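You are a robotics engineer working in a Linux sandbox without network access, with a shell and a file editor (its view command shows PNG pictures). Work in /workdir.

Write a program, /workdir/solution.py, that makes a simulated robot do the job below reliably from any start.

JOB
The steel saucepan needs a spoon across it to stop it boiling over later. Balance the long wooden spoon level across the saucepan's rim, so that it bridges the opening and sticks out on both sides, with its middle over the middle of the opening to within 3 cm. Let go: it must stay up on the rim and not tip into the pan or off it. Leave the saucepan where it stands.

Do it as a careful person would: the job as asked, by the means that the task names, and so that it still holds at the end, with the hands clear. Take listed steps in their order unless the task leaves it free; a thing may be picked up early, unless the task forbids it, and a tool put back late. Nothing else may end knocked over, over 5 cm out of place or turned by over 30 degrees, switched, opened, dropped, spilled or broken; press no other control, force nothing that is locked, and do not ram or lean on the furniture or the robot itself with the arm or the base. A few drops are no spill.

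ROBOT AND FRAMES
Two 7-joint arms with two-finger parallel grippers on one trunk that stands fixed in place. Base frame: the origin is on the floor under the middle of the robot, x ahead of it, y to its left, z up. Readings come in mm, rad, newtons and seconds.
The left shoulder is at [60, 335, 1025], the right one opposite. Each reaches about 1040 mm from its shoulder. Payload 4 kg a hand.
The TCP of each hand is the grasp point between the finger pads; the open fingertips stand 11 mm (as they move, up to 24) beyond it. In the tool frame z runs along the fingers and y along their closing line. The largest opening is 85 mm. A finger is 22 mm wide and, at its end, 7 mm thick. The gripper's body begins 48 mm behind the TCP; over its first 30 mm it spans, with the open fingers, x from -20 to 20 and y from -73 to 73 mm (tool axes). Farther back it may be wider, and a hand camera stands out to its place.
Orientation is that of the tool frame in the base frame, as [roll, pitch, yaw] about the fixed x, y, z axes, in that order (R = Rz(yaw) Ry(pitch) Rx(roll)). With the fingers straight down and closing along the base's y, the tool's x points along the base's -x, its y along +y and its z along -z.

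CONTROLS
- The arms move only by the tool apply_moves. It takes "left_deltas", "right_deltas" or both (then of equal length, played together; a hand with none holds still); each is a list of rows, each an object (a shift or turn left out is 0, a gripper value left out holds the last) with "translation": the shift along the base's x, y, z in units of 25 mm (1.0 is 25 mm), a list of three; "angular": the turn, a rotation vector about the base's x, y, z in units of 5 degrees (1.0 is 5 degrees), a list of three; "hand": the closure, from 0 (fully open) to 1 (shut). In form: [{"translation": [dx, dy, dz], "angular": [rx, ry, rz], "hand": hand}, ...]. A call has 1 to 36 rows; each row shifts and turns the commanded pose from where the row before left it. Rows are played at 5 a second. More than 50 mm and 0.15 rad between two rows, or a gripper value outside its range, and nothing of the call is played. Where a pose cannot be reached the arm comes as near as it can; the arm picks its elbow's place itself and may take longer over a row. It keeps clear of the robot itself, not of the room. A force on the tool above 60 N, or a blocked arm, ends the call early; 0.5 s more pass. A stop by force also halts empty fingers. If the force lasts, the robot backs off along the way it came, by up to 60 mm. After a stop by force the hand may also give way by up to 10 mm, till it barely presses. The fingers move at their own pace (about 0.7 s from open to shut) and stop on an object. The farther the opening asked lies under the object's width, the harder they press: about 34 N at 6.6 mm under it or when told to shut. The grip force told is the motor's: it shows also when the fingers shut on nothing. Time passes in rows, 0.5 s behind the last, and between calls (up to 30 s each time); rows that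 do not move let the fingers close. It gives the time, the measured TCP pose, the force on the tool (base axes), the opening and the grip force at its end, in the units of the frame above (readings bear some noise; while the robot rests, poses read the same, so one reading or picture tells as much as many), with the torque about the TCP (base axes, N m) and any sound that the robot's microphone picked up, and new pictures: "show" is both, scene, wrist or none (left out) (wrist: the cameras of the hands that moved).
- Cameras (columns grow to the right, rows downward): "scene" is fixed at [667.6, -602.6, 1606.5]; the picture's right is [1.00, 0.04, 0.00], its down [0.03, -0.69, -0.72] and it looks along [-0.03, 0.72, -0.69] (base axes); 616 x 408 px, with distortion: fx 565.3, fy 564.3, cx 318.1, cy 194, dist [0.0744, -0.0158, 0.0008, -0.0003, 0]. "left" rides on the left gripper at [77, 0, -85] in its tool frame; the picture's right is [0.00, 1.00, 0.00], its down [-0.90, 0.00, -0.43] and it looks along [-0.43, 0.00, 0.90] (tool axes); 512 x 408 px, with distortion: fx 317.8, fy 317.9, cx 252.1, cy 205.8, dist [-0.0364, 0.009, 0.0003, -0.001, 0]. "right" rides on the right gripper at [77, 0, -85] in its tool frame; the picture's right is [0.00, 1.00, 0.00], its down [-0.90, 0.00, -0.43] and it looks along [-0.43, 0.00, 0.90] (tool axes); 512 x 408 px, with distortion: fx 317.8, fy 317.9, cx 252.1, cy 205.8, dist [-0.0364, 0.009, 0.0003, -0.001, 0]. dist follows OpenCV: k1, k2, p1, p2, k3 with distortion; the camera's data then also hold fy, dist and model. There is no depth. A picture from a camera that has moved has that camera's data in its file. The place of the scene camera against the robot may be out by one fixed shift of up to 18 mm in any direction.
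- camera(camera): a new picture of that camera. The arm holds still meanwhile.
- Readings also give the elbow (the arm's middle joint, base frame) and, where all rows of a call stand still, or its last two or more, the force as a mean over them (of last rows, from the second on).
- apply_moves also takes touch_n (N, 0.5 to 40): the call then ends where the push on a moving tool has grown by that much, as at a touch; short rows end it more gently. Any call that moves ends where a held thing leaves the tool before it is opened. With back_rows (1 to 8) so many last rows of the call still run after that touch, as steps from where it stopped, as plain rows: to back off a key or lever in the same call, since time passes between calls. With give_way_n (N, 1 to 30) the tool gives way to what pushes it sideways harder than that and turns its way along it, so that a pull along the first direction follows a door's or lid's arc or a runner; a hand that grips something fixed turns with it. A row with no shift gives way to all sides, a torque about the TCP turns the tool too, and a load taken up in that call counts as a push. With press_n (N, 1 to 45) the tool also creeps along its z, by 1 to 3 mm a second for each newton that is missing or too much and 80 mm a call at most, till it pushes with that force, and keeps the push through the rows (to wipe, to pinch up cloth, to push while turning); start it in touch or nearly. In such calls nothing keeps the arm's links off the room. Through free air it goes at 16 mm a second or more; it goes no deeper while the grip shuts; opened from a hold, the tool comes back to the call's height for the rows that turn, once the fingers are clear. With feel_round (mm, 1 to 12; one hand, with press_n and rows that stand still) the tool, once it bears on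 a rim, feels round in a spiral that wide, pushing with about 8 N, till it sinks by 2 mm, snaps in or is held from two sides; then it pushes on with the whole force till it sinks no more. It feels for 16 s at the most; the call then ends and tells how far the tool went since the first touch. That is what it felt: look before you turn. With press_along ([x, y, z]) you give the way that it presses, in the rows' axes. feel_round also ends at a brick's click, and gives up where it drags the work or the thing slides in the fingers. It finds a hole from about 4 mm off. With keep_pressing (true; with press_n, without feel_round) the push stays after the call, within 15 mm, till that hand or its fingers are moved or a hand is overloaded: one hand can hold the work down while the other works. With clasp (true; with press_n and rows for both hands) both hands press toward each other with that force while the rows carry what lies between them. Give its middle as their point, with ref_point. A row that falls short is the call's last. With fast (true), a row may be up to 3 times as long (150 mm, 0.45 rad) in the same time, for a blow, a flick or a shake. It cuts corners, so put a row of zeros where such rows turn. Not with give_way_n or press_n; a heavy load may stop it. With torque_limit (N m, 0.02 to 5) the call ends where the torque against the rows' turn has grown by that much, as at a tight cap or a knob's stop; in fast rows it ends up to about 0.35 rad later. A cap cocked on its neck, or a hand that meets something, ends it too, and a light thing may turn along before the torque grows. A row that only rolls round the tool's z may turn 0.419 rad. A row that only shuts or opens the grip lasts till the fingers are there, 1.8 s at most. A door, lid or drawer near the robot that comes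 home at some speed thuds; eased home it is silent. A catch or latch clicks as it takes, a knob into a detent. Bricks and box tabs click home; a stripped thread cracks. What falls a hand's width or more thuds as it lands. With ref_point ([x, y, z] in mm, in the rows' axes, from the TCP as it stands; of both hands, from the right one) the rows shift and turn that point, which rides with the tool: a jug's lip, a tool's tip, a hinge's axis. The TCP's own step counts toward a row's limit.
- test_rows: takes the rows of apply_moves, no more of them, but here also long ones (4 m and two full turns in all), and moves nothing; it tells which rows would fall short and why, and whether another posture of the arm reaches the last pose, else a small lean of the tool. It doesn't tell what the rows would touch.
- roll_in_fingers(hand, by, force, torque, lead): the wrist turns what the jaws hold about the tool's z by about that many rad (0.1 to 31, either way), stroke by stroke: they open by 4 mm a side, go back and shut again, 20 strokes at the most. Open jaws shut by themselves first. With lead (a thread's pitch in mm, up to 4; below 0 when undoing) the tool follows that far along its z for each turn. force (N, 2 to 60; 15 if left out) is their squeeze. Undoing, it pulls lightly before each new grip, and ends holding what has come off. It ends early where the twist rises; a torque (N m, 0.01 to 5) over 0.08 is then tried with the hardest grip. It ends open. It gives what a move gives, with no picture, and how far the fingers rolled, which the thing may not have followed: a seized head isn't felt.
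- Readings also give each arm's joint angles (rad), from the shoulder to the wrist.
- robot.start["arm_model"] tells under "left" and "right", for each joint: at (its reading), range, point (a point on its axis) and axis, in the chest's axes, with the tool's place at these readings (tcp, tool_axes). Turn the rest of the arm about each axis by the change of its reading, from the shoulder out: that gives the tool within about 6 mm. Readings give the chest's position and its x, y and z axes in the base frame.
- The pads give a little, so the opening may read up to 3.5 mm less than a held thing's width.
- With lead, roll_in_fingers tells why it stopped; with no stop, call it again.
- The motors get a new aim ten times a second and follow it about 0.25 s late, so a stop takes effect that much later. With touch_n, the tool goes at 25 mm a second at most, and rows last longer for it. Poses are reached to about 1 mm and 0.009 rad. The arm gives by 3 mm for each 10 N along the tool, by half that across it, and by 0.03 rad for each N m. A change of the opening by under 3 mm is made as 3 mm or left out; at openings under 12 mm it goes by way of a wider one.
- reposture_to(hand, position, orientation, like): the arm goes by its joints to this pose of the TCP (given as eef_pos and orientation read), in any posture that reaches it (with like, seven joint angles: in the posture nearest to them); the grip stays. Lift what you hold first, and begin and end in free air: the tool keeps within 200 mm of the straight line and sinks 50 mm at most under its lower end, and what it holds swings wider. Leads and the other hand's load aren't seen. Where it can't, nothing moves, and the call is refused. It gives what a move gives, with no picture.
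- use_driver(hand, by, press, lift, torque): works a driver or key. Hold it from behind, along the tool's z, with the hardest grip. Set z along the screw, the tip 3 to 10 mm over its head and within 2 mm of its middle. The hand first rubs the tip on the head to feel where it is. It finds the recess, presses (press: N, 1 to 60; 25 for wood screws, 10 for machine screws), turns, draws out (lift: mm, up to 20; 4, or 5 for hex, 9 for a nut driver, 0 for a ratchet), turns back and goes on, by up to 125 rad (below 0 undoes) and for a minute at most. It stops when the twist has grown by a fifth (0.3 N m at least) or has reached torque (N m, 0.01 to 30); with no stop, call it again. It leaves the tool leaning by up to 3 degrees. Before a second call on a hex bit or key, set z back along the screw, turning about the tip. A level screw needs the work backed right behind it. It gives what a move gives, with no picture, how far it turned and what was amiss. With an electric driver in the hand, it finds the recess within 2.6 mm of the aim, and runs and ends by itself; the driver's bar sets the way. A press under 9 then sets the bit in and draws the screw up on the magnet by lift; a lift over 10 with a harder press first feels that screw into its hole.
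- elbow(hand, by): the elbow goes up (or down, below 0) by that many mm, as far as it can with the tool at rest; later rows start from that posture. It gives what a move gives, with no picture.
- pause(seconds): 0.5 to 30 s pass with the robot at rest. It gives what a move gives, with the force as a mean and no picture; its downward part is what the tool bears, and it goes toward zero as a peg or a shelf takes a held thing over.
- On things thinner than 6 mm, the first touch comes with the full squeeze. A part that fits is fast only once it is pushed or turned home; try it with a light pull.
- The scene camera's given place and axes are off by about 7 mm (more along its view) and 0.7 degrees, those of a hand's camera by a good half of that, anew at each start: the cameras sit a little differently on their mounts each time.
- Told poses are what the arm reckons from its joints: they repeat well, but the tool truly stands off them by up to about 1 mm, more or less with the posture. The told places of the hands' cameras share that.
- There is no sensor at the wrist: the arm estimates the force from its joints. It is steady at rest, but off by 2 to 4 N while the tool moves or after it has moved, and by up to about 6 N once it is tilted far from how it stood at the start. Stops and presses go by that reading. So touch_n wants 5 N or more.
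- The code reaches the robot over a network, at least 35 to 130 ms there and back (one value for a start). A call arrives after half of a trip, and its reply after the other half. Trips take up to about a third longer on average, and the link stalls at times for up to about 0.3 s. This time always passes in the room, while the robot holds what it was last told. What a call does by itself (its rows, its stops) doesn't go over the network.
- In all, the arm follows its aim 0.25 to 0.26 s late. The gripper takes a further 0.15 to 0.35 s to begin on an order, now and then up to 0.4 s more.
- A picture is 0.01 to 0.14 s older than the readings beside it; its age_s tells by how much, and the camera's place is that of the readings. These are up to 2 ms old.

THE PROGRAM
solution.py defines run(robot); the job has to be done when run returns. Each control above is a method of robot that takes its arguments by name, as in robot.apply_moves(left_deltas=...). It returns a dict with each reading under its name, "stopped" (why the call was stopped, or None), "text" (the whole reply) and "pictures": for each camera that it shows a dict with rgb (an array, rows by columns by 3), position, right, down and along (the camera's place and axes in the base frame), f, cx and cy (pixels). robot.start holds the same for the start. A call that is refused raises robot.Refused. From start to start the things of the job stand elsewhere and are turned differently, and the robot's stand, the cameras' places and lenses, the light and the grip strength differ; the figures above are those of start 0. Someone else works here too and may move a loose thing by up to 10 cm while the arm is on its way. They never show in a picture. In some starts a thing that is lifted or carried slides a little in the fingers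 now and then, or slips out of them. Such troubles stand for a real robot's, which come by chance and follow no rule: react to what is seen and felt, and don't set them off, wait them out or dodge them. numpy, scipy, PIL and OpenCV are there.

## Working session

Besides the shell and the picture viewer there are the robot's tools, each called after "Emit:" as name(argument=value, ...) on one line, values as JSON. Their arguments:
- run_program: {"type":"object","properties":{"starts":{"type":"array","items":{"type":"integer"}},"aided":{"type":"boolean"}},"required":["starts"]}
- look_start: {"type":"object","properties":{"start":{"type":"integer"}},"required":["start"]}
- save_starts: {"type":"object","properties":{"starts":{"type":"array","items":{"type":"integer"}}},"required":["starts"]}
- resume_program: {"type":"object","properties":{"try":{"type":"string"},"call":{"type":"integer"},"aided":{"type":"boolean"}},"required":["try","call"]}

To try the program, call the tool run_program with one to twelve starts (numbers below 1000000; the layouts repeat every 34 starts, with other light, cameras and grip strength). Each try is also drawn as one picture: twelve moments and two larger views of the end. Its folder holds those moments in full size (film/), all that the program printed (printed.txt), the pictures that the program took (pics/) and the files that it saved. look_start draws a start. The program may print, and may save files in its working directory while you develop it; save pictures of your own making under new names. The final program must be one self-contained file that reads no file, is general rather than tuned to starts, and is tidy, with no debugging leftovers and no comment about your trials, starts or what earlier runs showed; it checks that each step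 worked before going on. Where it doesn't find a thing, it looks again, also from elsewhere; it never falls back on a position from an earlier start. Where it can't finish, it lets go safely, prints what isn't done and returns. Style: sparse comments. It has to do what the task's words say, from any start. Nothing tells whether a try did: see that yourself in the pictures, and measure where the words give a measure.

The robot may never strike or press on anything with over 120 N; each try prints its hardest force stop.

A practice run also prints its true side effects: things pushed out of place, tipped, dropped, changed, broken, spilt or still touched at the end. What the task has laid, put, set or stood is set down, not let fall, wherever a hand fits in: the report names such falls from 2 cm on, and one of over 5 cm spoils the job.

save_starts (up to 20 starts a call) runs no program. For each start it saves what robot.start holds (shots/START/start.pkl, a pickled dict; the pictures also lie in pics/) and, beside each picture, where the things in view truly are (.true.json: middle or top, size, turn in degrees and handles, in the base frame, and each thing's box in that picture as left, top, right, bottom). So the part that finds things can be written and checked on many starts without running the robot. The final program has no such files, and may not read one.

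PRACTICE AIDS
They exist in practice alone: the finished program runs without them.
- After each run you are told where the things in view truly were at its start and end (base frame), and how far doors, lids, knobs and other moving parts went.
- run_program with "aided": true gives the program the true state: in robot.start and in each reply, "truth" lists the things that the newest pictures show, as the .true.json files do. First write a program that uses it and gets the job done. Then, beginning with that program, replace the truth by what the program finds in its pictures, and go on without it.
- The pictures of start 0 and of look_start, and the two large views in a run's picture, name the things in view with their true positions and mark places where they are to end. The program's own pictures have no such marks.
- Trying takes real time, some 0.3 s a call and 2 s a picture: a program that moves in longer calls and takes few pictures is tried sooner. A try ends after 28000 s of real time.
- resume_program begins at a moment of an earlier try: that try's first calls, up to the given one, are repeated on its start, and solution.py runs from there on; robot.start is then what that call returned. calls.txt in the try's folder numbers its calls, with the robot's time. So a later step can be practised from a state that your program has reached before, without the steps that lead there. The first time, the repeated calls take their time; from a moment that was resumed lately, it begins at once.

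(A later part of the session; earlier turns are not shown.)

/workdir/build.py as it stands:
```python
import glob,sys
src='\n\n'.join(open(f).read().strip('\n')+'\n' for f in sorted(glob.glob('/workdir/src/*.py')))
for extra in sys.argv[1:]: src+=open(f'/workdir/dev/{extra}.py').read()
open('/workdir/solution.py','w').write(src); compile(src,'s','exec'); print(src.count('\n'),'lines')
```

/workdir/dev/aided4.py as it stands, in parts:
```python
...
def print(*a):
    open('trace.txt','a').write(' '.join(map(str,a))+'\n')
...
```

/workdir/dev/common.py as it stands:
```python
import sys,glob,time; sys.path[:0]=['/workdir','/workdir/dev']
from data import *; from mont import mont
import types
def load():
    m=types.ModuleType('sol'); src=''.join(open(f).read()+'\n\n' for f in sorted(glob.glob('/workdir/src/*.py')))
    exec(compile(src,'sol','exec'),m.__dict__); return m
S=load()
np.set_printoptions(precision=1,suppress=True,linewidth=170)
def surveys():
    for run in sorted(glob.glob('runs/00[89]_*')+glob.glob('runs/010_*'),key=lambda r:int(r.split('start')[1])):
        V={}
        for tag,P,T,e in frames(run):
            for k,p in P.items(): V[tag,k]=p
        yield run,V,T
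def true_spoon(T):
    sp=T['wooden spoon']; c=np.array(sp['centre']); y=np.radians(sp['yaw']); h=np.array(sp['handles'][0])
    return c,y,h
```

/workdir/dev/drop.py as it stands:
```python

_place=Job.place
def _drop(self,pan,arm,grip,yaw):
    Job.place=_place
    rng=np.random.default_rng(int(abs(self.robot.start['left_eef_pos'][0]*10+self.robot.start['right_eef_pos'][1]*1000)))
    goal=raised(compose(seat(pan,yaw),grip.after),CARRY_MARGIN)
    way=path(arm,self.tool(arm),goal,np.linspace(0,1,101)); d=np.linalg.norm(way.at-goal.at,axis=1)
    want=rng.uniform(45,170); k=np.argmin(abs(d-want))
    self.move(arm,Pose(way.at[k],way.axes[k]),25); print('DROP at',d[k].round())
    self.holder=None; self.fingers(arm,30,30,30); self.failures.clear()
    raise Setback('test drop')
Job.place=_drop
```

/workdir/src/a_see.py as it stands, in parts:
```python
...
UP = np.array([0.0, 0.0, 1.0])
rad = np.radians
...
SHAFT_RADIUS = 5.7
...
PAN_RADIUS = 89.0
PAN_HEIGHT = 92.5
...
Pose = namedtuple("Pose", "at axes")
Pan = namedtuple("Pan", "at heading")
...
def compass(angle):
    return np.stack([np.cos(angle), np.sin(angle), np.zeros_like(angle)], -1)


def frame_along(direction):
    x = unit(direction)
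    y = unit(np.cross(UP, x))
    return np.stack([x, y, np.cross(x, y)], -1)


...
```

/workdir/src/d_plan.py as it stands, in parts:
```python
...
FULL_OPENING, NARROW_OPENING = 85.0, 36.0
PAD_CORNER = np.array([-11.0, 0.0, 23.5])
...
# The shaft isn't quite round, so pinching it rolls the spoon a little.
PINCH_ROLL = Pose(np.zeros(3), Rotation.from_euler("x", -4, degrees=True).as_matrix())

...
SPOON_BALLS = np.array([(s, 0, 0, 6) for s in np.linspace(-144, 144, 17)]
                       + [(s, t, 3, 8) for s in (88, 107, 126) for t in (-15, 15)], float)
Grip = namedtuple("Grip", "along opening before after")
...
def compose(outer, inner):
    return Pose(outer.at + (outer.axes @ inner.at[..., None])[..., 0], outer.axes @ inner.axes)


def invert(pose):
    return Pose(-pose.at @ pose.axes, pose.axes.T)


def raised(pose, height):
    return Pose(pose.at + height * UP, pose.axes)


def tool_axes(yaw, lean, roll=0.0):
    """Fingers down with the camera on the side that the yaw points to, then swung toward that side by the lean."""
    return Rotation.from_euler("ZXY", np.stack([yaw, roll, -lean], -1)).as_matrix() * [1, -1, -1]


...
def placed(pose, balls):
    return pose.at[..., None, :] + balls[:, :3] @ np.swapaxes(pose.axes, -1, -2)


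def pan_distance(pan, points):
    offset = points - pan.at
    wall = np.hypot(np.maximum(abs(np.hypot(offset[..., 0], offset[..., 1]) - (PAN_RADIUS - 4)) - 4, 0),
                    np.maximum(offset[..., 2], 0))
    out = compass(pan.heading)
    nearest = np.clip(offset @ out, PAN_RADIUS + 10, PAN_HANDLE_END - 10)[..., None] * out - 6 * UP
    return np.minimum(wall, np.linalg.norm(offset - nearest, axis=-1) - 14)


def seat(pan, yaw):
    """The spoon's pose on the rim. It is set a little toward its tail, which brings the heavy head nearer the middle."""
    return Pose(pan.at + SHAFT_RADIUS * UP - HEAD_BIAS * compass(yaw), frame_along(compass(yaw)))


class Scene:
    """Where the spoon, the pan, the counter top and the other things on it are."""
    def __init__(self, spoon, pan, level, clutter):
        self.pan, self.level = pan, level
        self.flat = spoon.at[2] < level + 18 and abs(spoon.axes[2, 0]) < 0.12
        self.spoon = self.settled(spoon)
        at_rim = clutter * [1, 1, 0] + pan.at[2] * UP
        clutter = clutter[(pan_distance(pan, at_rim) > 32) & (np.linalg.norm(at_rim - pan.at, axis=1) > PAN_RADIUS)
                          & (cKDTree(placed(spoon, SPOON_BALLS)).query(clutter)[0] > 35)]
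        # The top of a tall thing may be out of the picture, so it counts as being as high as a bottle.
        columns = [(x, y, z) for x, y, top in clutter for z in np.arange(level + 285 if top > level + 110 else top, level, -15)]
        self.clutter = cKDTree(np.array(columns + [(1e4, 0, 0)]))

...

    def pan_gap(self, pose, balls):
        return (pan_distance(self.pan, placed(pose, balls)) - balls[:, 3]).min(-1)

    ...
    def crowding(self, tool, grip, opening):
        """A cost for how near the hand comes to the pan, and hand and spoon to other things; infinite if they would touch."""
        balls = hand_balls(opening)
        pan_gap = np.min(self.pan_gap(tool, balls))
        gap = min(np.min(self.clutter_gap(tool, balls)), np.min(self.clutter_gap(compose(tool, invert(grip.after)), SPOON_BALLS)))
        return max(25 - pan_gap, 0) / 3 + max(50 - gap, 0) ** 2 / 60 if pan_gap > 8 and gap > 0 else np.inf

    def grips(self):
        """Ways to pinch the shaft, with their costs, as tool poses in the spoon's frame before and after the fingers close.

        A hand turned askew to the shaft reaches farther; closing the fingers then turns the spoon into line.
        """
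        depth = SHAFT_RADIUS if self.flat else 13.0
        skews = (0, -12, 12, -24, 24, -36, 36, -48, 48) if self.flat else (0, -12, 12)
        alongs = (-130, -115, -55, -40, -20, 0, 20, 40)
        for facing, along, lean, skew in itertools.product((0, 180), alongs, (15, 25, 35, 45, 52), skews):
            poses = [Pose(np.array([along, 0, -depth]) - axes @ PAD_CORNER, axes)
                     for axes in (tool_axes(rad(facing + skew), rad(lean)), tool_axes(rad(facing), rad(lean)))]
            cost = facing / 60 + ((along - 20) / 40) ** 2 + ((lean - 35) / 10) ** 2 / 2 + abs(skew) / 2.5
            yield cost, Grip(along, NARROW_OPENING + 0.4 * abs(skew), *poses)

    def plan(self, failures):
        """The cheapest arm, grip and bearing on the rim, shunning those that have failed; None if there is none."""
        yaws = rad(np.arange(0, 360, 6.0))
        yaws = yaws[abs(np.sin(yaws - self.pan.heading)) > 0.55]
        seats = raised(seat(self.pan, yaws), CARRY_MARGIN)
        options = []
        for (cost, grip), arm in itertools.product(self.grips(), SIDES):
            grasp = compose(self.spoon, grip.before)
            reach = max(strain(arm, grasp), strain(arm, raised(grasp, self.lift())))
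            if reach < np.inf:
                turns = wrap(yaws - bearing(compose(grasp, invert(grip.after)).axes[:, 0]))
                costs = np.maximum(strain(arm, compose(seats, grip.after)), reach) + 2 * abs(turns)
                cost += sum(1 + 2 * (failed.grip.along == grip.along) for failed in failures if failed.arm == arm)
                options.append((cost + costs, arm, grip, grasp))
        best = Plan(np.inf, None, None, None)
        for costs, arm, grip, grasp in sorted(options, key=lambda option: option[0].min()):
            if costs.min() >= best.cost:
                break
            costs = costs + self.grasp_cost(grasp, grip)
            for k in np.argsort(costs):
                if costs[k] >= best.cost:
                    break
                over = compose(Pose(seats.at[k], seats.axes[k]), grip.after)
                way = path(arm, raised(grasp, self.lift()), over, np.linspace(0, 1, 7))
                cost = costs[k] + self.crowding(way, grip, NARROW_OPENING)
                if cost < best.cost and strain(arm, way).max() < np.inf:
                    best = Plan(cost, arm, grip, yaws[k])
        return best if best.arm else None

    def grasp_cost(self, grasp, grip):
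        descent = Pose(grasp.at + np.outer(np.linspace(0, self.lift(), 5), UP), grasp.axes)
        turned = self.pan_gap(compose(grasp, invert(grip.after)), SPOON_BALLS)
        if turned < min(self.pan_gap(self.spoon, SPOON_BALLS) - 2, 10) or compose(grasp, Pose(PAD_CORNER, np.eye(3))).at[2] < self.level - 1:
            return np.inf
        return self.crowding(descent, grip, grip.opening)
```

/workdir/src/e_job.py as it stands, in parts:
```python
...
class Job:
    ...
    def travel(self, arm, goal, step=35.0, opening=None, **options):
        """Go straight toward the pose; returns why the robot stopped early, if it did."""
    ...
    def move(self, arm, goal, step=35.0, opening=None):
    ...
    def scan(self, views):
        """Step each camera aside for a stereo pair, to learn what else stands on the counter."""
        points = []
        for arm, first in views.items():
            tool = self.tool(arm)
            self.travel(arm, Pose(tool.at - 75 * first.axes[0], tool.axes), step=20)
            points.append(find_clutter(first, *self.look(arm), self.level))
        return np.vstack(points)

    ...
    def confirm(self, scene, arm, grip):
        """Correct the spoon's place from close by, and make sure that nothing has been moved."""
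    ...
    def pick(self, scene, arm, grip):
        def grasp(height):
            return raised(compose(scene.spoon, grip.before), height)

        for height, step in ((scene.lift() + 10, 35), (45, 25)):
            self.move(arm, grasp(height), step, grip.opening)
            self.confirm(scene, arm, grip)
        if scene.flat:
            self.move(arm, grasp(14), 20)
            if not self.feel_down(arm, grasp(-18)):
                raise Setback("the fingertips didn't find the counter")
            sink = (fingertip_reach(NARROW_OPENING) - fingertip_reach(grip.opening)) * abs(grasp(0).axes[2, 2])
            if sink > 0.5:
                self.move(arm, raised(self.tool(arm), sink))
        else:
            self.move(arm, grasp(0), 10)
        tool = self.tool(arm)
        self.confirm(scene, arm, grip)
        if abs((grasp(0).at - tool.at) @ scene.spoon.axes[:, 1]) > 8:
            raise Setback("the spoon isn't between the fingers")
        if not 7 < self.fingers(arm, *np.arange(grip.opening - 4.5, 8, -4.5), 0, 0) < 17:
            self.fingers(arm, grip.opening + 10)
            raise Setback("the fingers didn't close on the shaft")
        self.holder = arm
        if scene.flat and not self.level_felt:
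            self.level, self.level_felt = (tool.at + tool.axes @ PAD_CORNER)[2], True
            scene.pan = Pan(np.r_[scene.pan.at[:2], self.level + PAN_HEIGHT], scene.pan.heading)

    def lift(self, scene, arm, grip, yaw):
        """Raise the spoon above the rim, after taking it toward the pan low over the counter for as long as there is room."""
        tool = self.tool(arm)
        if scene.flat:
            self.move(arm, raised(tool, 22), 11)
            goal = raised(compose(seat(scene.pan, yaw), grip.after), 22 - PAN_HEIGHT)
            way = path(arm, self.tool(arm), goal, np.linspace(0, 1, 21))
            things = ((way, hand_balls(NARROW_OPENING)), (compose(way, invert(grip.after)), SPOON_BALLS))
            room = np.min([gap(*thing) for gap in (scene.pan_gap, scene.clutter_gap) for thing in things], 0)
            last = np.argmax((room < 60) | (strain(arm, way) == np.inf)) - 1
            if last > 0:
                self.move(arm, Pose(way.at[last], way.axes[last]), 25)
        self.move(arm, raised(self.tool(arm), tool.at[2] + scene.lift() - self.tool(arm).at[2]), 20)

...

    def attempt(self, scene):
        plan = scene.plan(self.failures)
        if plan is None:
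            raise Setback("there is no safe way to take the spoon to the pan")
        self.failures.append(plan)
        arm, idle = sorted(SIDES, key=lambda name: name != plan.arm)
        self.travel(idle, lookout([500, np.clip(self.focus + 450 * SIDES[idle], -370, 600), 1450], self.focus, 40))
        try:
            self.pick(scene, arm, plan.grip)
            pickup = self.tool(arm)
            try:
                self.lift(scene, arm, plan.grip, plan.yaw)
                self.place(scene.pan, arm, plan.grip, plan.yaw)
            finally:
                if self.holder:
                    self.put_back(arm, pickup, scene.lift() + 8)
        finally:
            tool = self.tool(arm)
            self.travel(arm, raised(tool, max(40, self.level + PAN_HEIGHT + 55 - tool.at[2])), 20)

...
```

View /workdir/runs/013_start11/film.png

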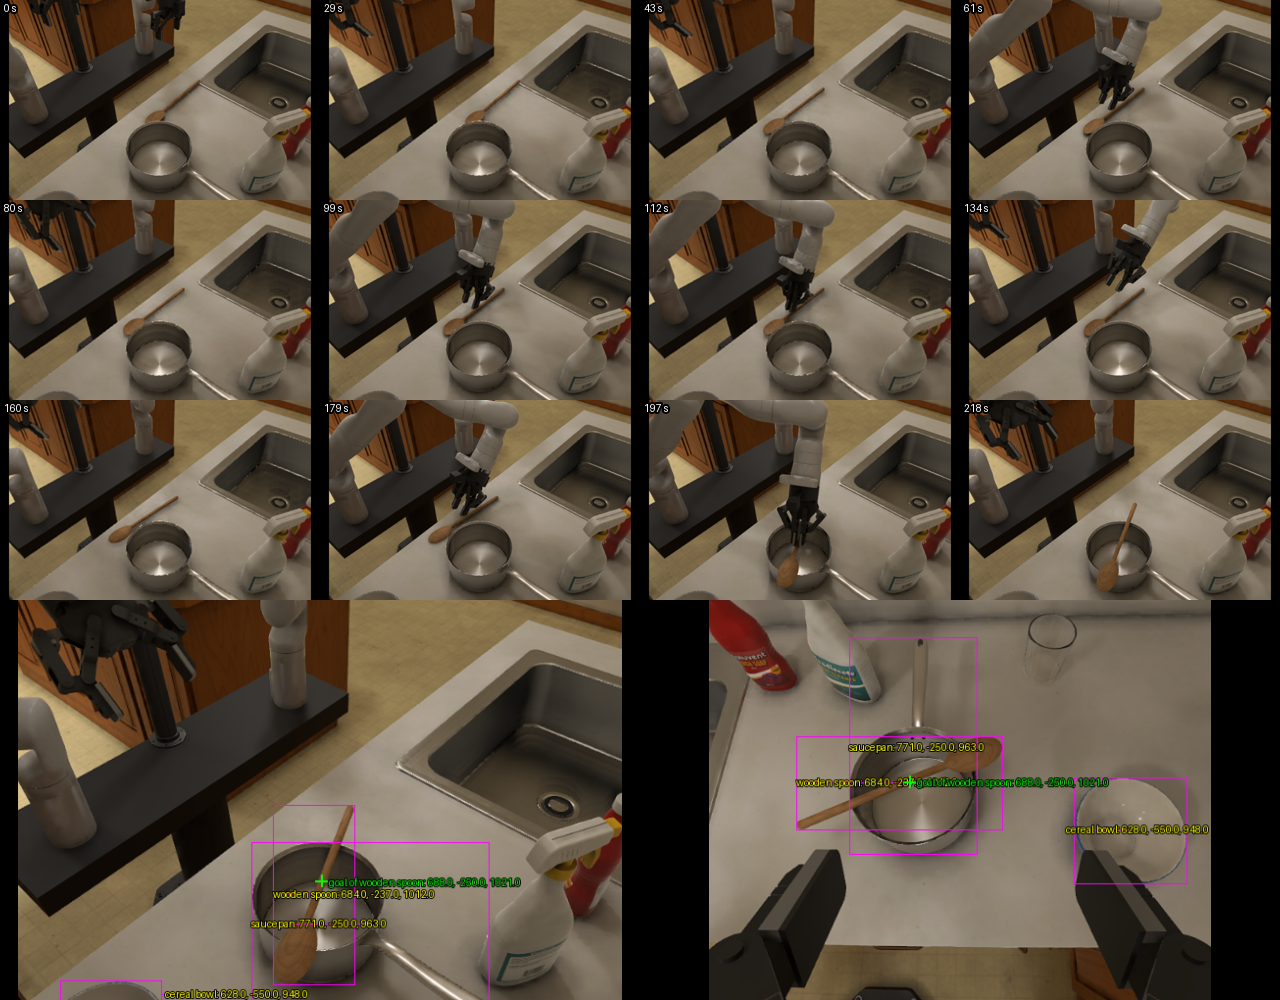

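View /workdir/runs/013_start4/film.png

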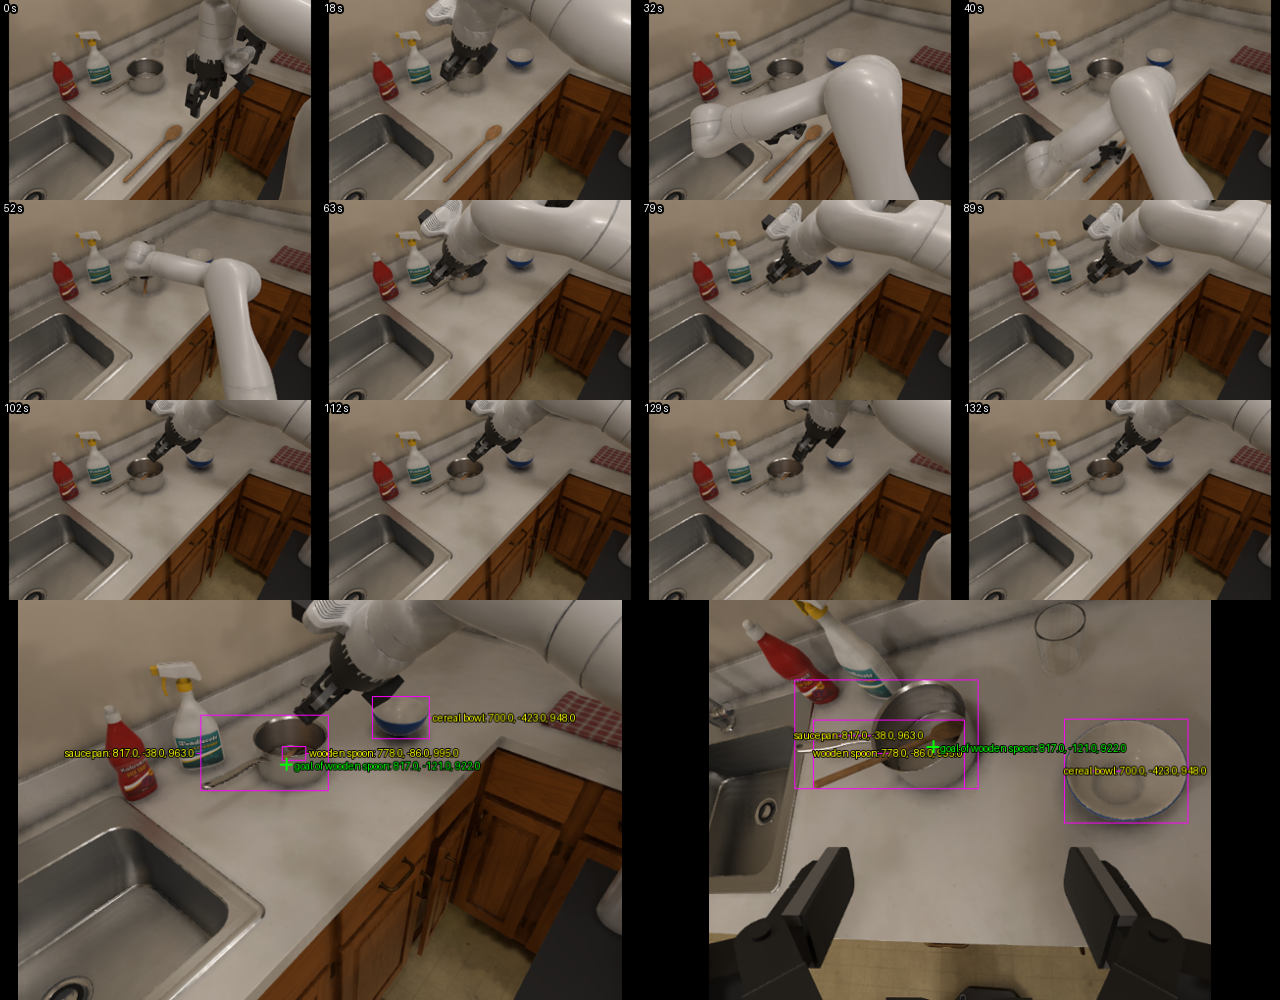

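```bash
cd /workdir; cat dev/t_clut.py; cat shots/0/pics/*scene.true.json 2>/dev/null | head -c 1500; ls shots | head -50 | tr '\n' ' '; cat shots/*/pics/*.true.json | grep -o '"name": "[^"]*"' | sort | uniq -c
```

```text
from common import *
ims=[]
want=list(map(int,sys.argv[1:]))
for run,V,T in surveys():
    n=int(run.split('start')[1])
    if n not in want: continue
    im=np.full((408,512,3),255,np.uint8)
    f=lambda p:(int((500-p[1])*0.42),int((1250-p[0])*0.42))
    pics=[]
    for k in ('left','right'):
        v=S.View(k,V['B',k]); P=S.find_clutter(v,S.View(k,V['C',k]),914); pic_=V['B',k]['rgb'][:,:,::-1].copy()
        for p in sorted(P,key=lambda p:p[2]):
            col=tuple(map(int,cv2.applyColorMap(np.uint8([[(p[2]-914)/300*255]]),cv2.COLORMAP_TURBO)[0,0]))
            cv2.circle(im,f(p),3,col,-1 if k=='left' else 1); cv2.circle(pic_,tuple(v.project(p).astype(int).tolist()),2,col,-1)
        pics.append(pic_)
    c,y=pan_centre(T); cv2.circle(im,f(c),int(89*.42),(0,0,0),1); cv2.line(im,f(c),f(c+255*np.array([np.cos(y),np.sin(y)])),(0,0,0),1)
    c,y,h=true_spoon(T); u=150*np.array([np.cos(y),np.sin(y),0]); cv2.line(im,f(c-u),f(c+u),(0,100,200),2)
    cv2.putText(im,f'{n}',(3,14),0,0.5,(0,0,0))
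    ims+=[im]+pics
mont(ims,'mine/a.png',3,0.9)
{"time_s": 0.0, "things": [{"name": "wooden spoon", "centre": [656.0, 105.0, 923.0], "size": [299.0, 48.0, 16.0], "yaw": -90.0, "tilt": 1, "foot_top_z": [913.0, 933.0], "handles": [[656.0, 164.0, 922.0]], "box": [321, 138, 350, 250]}, {"name": "saucepan", "centre": [797.0, -150.0, 963.0], "size": [344.0, 178.0, 97.0], "yaw": 0.0, "tilt": 0, "foot_top_z": [914.0, 1011.0], "handles": [[907.0, -150.0, 999.0]], "box": [309, 231, 584, 377]}, {"name": "cereal bowl", "centre": [654.0, -450.0, 948.0], "size": [150.0, 148.0, 68.0], "yaw": -180.0, "tilt": 0, "foot_top_z": [914.0, 982.0]}]}0 1 10 11 12 13 14 15 16 17 18 19 2 20 21 22 23 24 25 26 27 28 29 3 30 31 32 33 4 5 6 7 8 9      42 "name": "cereal bowl"
    102 "name": "saucepan"
    102 "name": "wooden spoon"
```

```bash
cd /workdir; python dev/t_clut.py 50 56 38 55
```

```text
(no output)
```

View /workdir/mine/a.png

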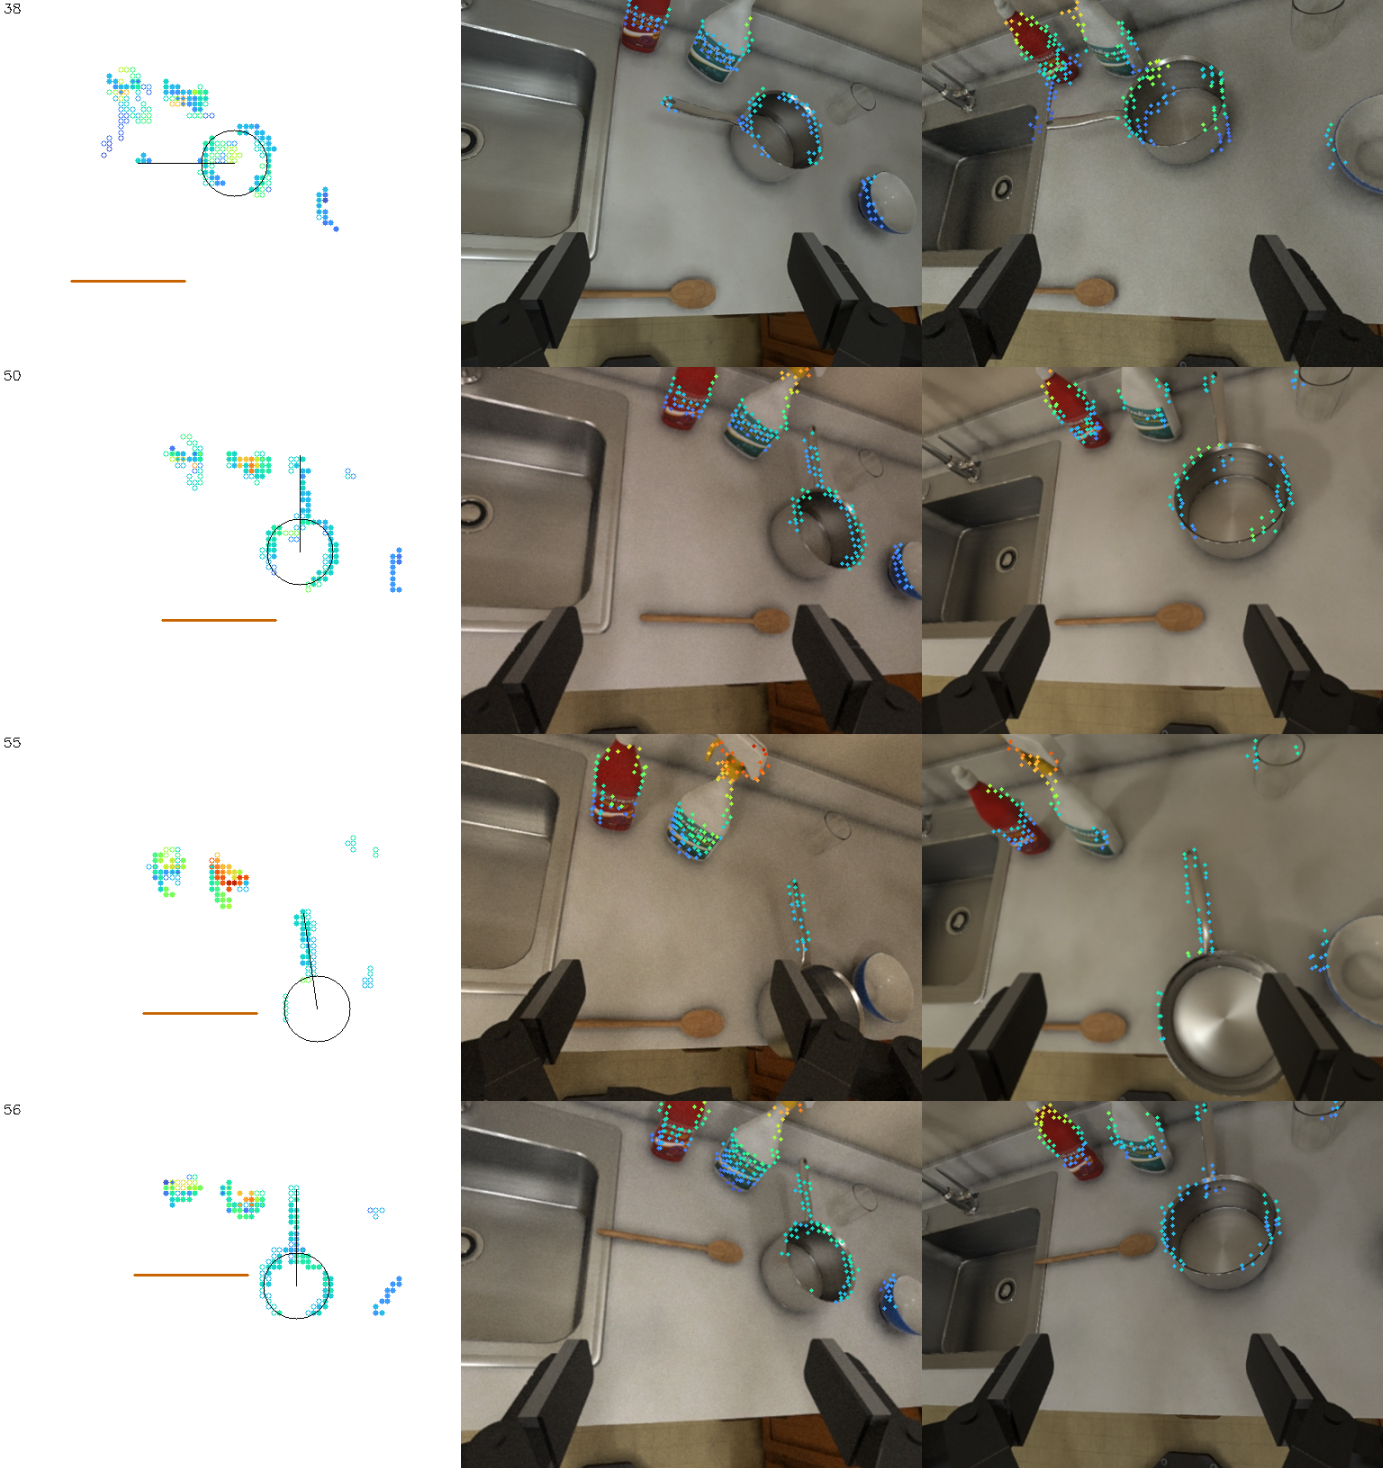

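```bash
cd /workdir; python - <<'E'
s=open('src/d_plan.py').read()
s=s.replace('Rotation.from_euler("x", -4,','Rotation.from_euler("x", -5,')
s=s.replace('''def tool_axes(''','''def backed(tool, distance):
    return Pose(tool.at - distance * tool.axes[:, 2], tool.axes)


def tool_axes(''')
s=s.replace('''def pan_distance(pan, points):
''','''def pan_distance(pan, points):
    """How far the points are from the pan's wall or handle."""
''')
s=s.replace('''def seat(pan, yaw):''','''def outline_distance(pan, points):
    """How far the points are outside the pan's outline as seen from above."""
    at_rim = points * [1, 1, 0] + pan.at[2] * UP
    return np.minimum(pan_distance(pan, at_rim), np.linalg.norm(at_rim - pan.at, axis=-1) - PAN_RADIUS)


def seat(pan, yaw):''')
s=s.replace('''        at_rim = clutter * [1, 1, 0] + pan.at[2] * UP
        clutter = clutter[(pan_distance(pan, at_rim) > 32) & (np.linalg.norm(at_rim - pan.at, axis=1) > PAN_RADIUS)
                          & (cKDTree(placed(spoon, SPOON_BALLS)).query(clutter)[0] > 35)]
''','''        clutter = clutter[(outline_distance(pan, clutter) > 32) & (cKDTree(placed(spoon, SPOON_BALLS)).query(clutter)[0] > 35)]
''')
s=s.replace('''    def pan_gap(self''','''    def sidestep(self, spoon):
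        """The shortest level shift that takes the spoon out from under the pan's rim and handle."""
        shifts = np.concatenate([length * compass(rad(np.arange(0, 360, 20.0))) for length in range(0, 120, 3)])
        gaps = outline_distance(self.pan, placed(spoon, SPOON_BALLS) + shifts[:, None]) - SPOON_BALLS[:, 3]
        return shifts[np.argmax(gaps.min(1) > 10)]

    def pan_gap(self''')
a=s.index("    def grips(self)"); b=s.index("    def plan(self")
s=s[:a]+'''    def grips(self):
        """Ways to pinch the shaft, with their costs, as tool poses in the spoon's frame before and after the fingers close.

        On the counter, a hand turned askew to the shaft reaches farther; closing the fingers turns the spoon into line.
        A spoon that leans on the pan is instead taken from the side, with the hand rolled about the shaft.
        """
        if self.flat:
            depth, leans, turns = SHAFT_RADIUS, (15, 25, 35, 45, 52), [(skew, 0) for skew in range(-48, 49, 12)]
        else:
            depth, leans, turns = 13.0, (0, 15, 30, 45, 55), [(0, roll) for roll in range(-45, 46, 15)]
        alongs = (-130, -115, -55, -40, -20, 0, 20, 40)
        for facing, along, lean, (skew, roll) in itertools.product((0, 180), alongs, leans, turns):
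            corner = np.array([along, 0, 0]) + depth * tool_axes(rad(facing), 0.0, rad(roll))[:, 2]
            before, after = (tool_axes(*rad([yaw, lean, roll])) for yaw in (facing + skew, facing))
            cost = facing / 60 + ((along - 20) / 40) ** 2 + ((lean - 35) / 10) ** 2 / 2 + abs(skew) / 2.5 + abs(roll) / 10
            yield cost, Grip(along, NARROW_OPENING + 0.4 * abs(skew), *(Pose(corner - axes @ PAD_CORNER, axes) for axes in (before, after)))

    def grasp_cost(self, grasp, grip):
        """The crowding on the way down to the spoon; infinite if closing the fingers would swing the spoon into the pan."""
        swing = np.linspace(placed(self.spoon, SPOON_BALLS), placed(compose(grasp, invert(grip.after)), SPOON_BALLS), 5)
        gaps = (outline_distance(self.pan, swing) - SPOON_BALLS[:, 3]).min(1)
        if gaps.min() < min(gaps[0] - 2, 15) or (grasp.at + grasp.axes @ PAD_CORNER)[2] < self.level - 1:
            return np.inf
        return self.crowding(Pose(grasp.at + np.outer(np.linspace(0, self.lift(), 5), UP), grasp.axes), grip, grip.opening)

'''+s[b:s.index("\n    def grasp_cost")]
open('src/d_plan.py','w').write(s)

s=open('src/e_job.py').read()
s=s.replace('''        for height, step in ((scene.lift() + 10, 35), (45, 25)):
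            self.move(arm, grasp(height), step, grip.opening)
            self.confirm(scene, arm, grip)
        if scene.flat:
            self.move(arm, grasp(14), 20)
''','''        self.move(arm, grasp(max(scene.lift() + 10, 60)), opening=grip.opening)
        self.confirm(scene, arm, grip)
        self.move(arm, grasp(45) if scene.flat else backed(grasp(0), 45), 25)
        self.confirm(scene, arm, grip)
        if scene.flat:
            self.move(arm, grasp(14), 20)
''')
s=s.replace('''            self.move(arm, raised(tool, 22), 11)
''','''            self.move(arm, Pose(tool.at + 22 * UP + scene.sidestep(compose(tool, invert(grip.after))), tool.axes), 11)
''')
s=s.replace('''            tool = self.tool(arm)
            self.travel(arm, raised(tool, max(40, self.level + PAN_HEIGHT + 55 - tool.at[2])), 20)
''','''            self.withdraw(arm)
''')
s=s.replace('''    def attempt(self''','''    def withdraw(self, arm):
        """Draw the fingers off the shaft, backward if they hold it from the side, and raise the hand above the rim."""
        if abs(self.tool(arm).axes[2, 1]) > 0.2:
            self.travel(arm, backed(self.tool(arm), 35), 12)
        tool = self.tool(arm)
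        self.travel(arm, raised(tool, max(40, self.level + PAN_HEIGHT + 55 - tool.at[2])), 20)

    def attempt(self''')
open('src/e_job.py','w').write(s)
E
tail -45 src/d_plan.py
cat > dev/t_lean.py <<'E'
from common import *
import pickle
D=pickle.load(open('dev/scenes.pkl','rb')); rng=np.random.default_rng(1); out=[]
for run,sp,pan,level,cl in D:
    sp=S.Pose(*sp); pan=S.Pan(*pan); p0=S.Scene(sp,pan,level,cl).plan([])
    line=f'{run[-7:]} {p0.cost:.1f} {p0.arm} {p0.grip.along}'
    y=p0.yaw+rng.uniform(-.4,.4); u=S.compass(y)
    for name,at,pitch in (('headin',pan.at-55*u-18*S.UP,-30.5),('tailin',pan.at+50*u-15*S.UP,30),('headout',pan.at+165*u-28*S.UP,-27),('tailout',pan.at-190*u-34*S.UP,22),('rim',pan.at-35*u+25*S.compass(y+1.57)+6*S.UP,0)):
        s2=S.Pose(at,S.frame_along(u*np.cos(np.radians(pitch))+S.UP*np.sin(np.radians(pitch))))
        p=S.Scene(s2,pan,level,cl).plan([])
        line+=f' | {name} '+('NONE' if p is None else f'{p.cost:.0f} {p.arm[0]} s{p.grip.along} r{np.degrees(p.grip.after.axes[2,1]):.0f}')
    print(line)
E
time python dev/t_lean.py
```

```text
        else:
            depth, leans, turns = 13.0, (0, 15, 30, 45, 55), [(0, roll) for roll in range(-45, 46, 15)]
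        alongs = (-130, -115, -55, -40, -20, 0, 20, 40)
        for facing, along, lean, (skew, roll) in itertools.product((0, 180), alongs, leans, turns):
            corner = np.array([along, 0, 0]) + depth * tool_axes(rad(facing), 0.0, rad(roll))[:, 2]
            before, after = (tool_axes(*rad([yaw, lean, roll])) for yaw in (facing + skew, facing))
            cost = facing / 60 + ((along - 20) / 40) ** 2 + ((lean - 35) / 10) ** 2 / 2 + abs(skew) / 2.5 + abs(roll) / 10
            yield cost, Grip(along, NARROW_OPENING + 0.4 * abs(skew), *(Pose(corner - axes @ PAD_CORNER, axes) for axes in (before, after)))

    def grasp_cost(self, grasp, grip):
        """The crowding on the way down to the spoon; infinite if closing the fingers would swing the spoon into the pan."""
        swing = np.linspace(placed(self.spoon, SPOON_BALLS), placed(compose(grasp, invert(grip.after)), SPOON_BALLS), 5)
        gaps = (outline_distance(self.pan, swing) - SPOON_BALLS[:, 3]).min(1)
        if gaps.min() < min(gaps[0] - 2, 15) or (grasp.at + grasp.axes @ PAD_CORNER)[2] < self.level - 1:
            return np.inf
        return self.crowding(Pose(grasp.at + np.outer(np.linspace(0, self.lift(), 5), UP), grasp.axes), grip, grip.opening)

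    def plan(self, failures):
        """The cheapest arm, grip and bearing on the rim, shunning those that have failed; None if there is none."""
        yaws = rad(np.arange(0, 360, 6.0))
        yaws = yaws[abs(np.sin(yaws - self.pan.heading)) > 0.55]
        seats = raised(seat(self.pan, yaws), CARRY_MARGIN)
        options = []
        for (cost, grip), arm in itertools.product(self.grips(), SIDES):
            grasp = compose(self.spoon, grip.before)
            reach = max(strain(arm, grasp), strain(arm, raised(grasp, self.lift())))
            if reach < np.inf:
                turns = wrap(yaws - bearing(compose(grasp, invert(grip.after)).axes[:, 0]))
                costs = np.maximum(strain(arm, compose(seats, grip.after)), reach) + 2 * abs(turns)
                cost += sum(1 + 2 * (failed.grip.along == grip.along) for failed in failures if failed.arm == arm)
                options.append((cost + costs, arm, grip, grasp))
        best = Plan(np.inf, None, None, None)
        for costs, arm, grip, grasp in sorted(options, key=lambda option: option[0].min()):
            if costs.min() >= best.cost:
                break
            costs = costs + self.grasp_cost(grasp, grip)
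            for k in np.argsort(costs):
                if costs[k] >= best.cost:
                    break
                over = compose(Pose(seats.at[k], seats.axes[k]), grip.after)
                way = path(arm, raised(grasp, self.lift()), over, np.linspace(0, 1, 7))
                cost = costs[k] + self.crowding(way, grip, NARROW_OPENING)
                if cost < best.cost and strain(arm, way).max() < np.inf:
                    best = Plan(cost, arm, grip, yaws[k])
        return best if best.arm else None
start34 2.2 left 20 | headin 16 l s-115 r-29 | tailin 9 r s0 r-15 | headout 4 r s20 r-29 | tailout 3 l s-20 r-15 | rim 1 l s40 r-0
start35 2.2 left 0 | headin 10 r s20 r-15 | tailin 9 r s0 r-15 | headout 3 r s0 r-29 | tailout 1 l s0 r-0 | rim 1 l s40 r-0
start36 3.6 left 0 | headin 6 r s40 r-0 | tailin 7 r s0 r-0 | headout 4 r s20 r-29 | tailout 0 r s20 r-0 | rim 0 r s20 r-0
start37 1.8 right 20 | headin 7 r s40 r-0 | tailin 7 r s0 r-0 | headout 6 r s0 r-29 | tailout 0 r s20 r-0 | rim 0 r s20 r-0
start38 3.1 left 20 | headin 18 r s-115 r-41 | tailin NONE | headout 34 r s-130 r-41 | tailout 3 r s20 r-29 | rim 3 r s40 r-29
start39 5.5 right 20 | headin 17 r s20 r-15 | tailin 25 r s-40 r0 | headout 29 r s-20 r-0 | tailout 15 r s40 r41 | rim 4 r s20 r0
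start40 1.6 left 0 | headin 2 r s40 r-0 | tailin 6 r s-20 r0 | headout 2 r s20 r-15 | tailout 0 r s20 r-0 | rim 0 r s20 r-0
start41 2.1 right 20 | headin 15 r s-115 r-29 | tailin 9 r s0 r-15 | headout 4 r s20 r-29 | tailout 2 r s20 r-15 | rim 2 r s20 r-15
start42 3.3 right 20 | headin 10 r s40 r-0 | tailin 10 r s0 r-15 | headout NONE | tailout 0 r s20 r-0 | rim 0 r s20 r-0
start43 1.9 left 0 | headin 3 r s40 r-0 | tailin 7 r s0 r-0 | headout 10 r s40 r-29 | tailout 3 r s20 r-29 | rim 1 r s40 r-0
start44 2.7 left 20 | headin 8 r s40 r-0 | tailin 9 r s0 r-0 | headout 10 r s0 r-41 | tailout 0 r s20 r-0 | rim 0 r s20 r-0
start45 2.8 left 20 | headin 4 r s40 r-0 | tailin 7 r s0 r-0 | headout 24 r s20 r-29 | tailout 0 r s20 r-0 | rim 0 r s20 r-0
start46 13.5 left -115 | headin 10 l s40 r-0 | tailin 16 l s0 r15 | headout NONE | tailout 0 l s20 r-0 | rim 0 l s20 r-0
start47 1.3 left 0 | headin 9 r s20 r-15 | tailin 7 r s0 r-0 | headout 2 r s20 r-15 | tailout 2 r s20 r-15 | rim 1 l s40 r-0
start48 3.0 left 0 | headin 16 r s-115 r-29 | tailin 9 r s0 r-15 | headout 9 r s0 r-41 | tailout 3 r s40 r-15 | rim 2 r s20 r-15
start49 14.6 left -20 | headin 15 r s-115 r-29 | tailin 9 r s0 r-15 | headout 13 r s-20 r-41 | tailout 2 r s20 r-15 | rim 2 r s20 r-15
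start50 4.3 right 20 | headin 19 r s20 r15 | tailin 11 r s-40 r0 | headout 3 r s20 r-0 | tailout NONE | rim 11 r s40 r-0
start51 2.4 left 0 | headin 1 r s40 r-0 | tailin 6 r s0 r0 | headout 13 r s40 r-15 | tailout 0 r s20 r-0 | rim 0 r s20 r-0
start52 3.0 left 0 | headin 15 r s-115 r-29 | tailin 9 r s0 r-15 | headout 9 r s20 r-29 | tailout 3 r s20 r-29 | rim 2 r s20 r-15
start53 1.8 left 40 | headin 9 r s20 r-15 | tailin 8 r s0 r-0 | headout 18 r s-130 r-29 | tailout 1 l s0 r-0 | rim 1 l s40 r-0
start54 1.9 right 20 | headin 7 r s40 r-0 | tailin 7 r s0 r-0 | headout 6 r s20 r-29 | tailout 0 r s20 r-0 | rim 0 r s20 r-0
start55 0.8 left 0 | headin 0 r s40 r-0 | tailin 5 r s-20 r-0 | headout 0 r s20 r-0 | tailout 3 l s-20 r-15 | rim 1 r s20 r-0
start56 14.4 left -20 | headin 14 r s-115 r-15 | tailin 9 r s0 r-15 | headout 53 r s-130 r-41 | tailout 0 r s20 r-0 | rim 0 r s20 r-0
start57 2.1 left 0 | headin 3 r s40 r-0 | tailin 7 r s0 r-0 | headout 5 r s-20 r-0 | tailout 0 r s20 r-0 | rim 0 r s20 r-0
start58 1.5 left 20 | headin 1 r s40 r-0 | tailin 6 r s-20 r0 | headout 2 r s20 r-15 | tailout 0 r s20 r-0 | rim 0 r s20 r-0
start59 4.0 left 20 | headin 15 r s-115 r-29 | tailin 18 r s0 r-15 | headout 81 r s-130 r-41 | tailout 2 r s20 r-15 | rim 2 r s20 r-15
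start60 2.0 left 20 | headin 9 r s20 r-15 | tailin 9 r s0 r-15 | headout 2 r s20 r-15 | tailout 2 l s-20 r-0 | rim 1 l s40 r-0
start61 6.4 left -40 | headin 17 r s-115 r-41 | tailin 21 r s0 r-15 | headout 60 r s-130 r-41 | tailout 2 r s20 r-15 | rim 3 r s40 r-29
start62 2.4 left 20 | headin 10 r s20 r-15 | tailin 13 r s0 r-15 | headout NONE | tailout 3 l s-20 r-15 | rim 2 l s20 r-15
start63 4.2 left 0 | headin 15 r s-115 r-29 | tailin NONE | headout NONE | tailout 2 r s20 r-15 | rim 2 r s20 r-0
start64 0.9 left 20 | headin 3 r s20 r-0 | tailin 7 r s-40 r0 | headout 15 r s40 r-0 | tailout 1 l s20 r-0 | rim 1 l s40 r-0
start65 1.8 left 20 | headin 10 r s20 r-15 | tailin 10 r s0 r-15 | headout 4 r s0 r-29 | tailout 4 l s-20 r-15 | rim 2 l s20 r-0
start66 4.0 left 0 | headin 15 r s-115 r-29 | tailin 9 r s0 r-15 | headout NONE | tailout 1 r s20 r-0 | rim 1 r s40 r-0
start67 2.1 left 20 | headin 7 r s40 r-0 | tailin 7 r s0 r-0 | headout 4 r s20 r-29 | tailout 0 r s20 r-0 | rim 0 r s20 r-0
real	0m47.280s
user	0m47.205s
sys	0m0.104s
```

```bash
cd /workdir; sed -i 's/rng.uniform(45,170)/rng.uniform(40,105)/' dev/drop.py; python build.py hook drop
```

```text
821 lines
```

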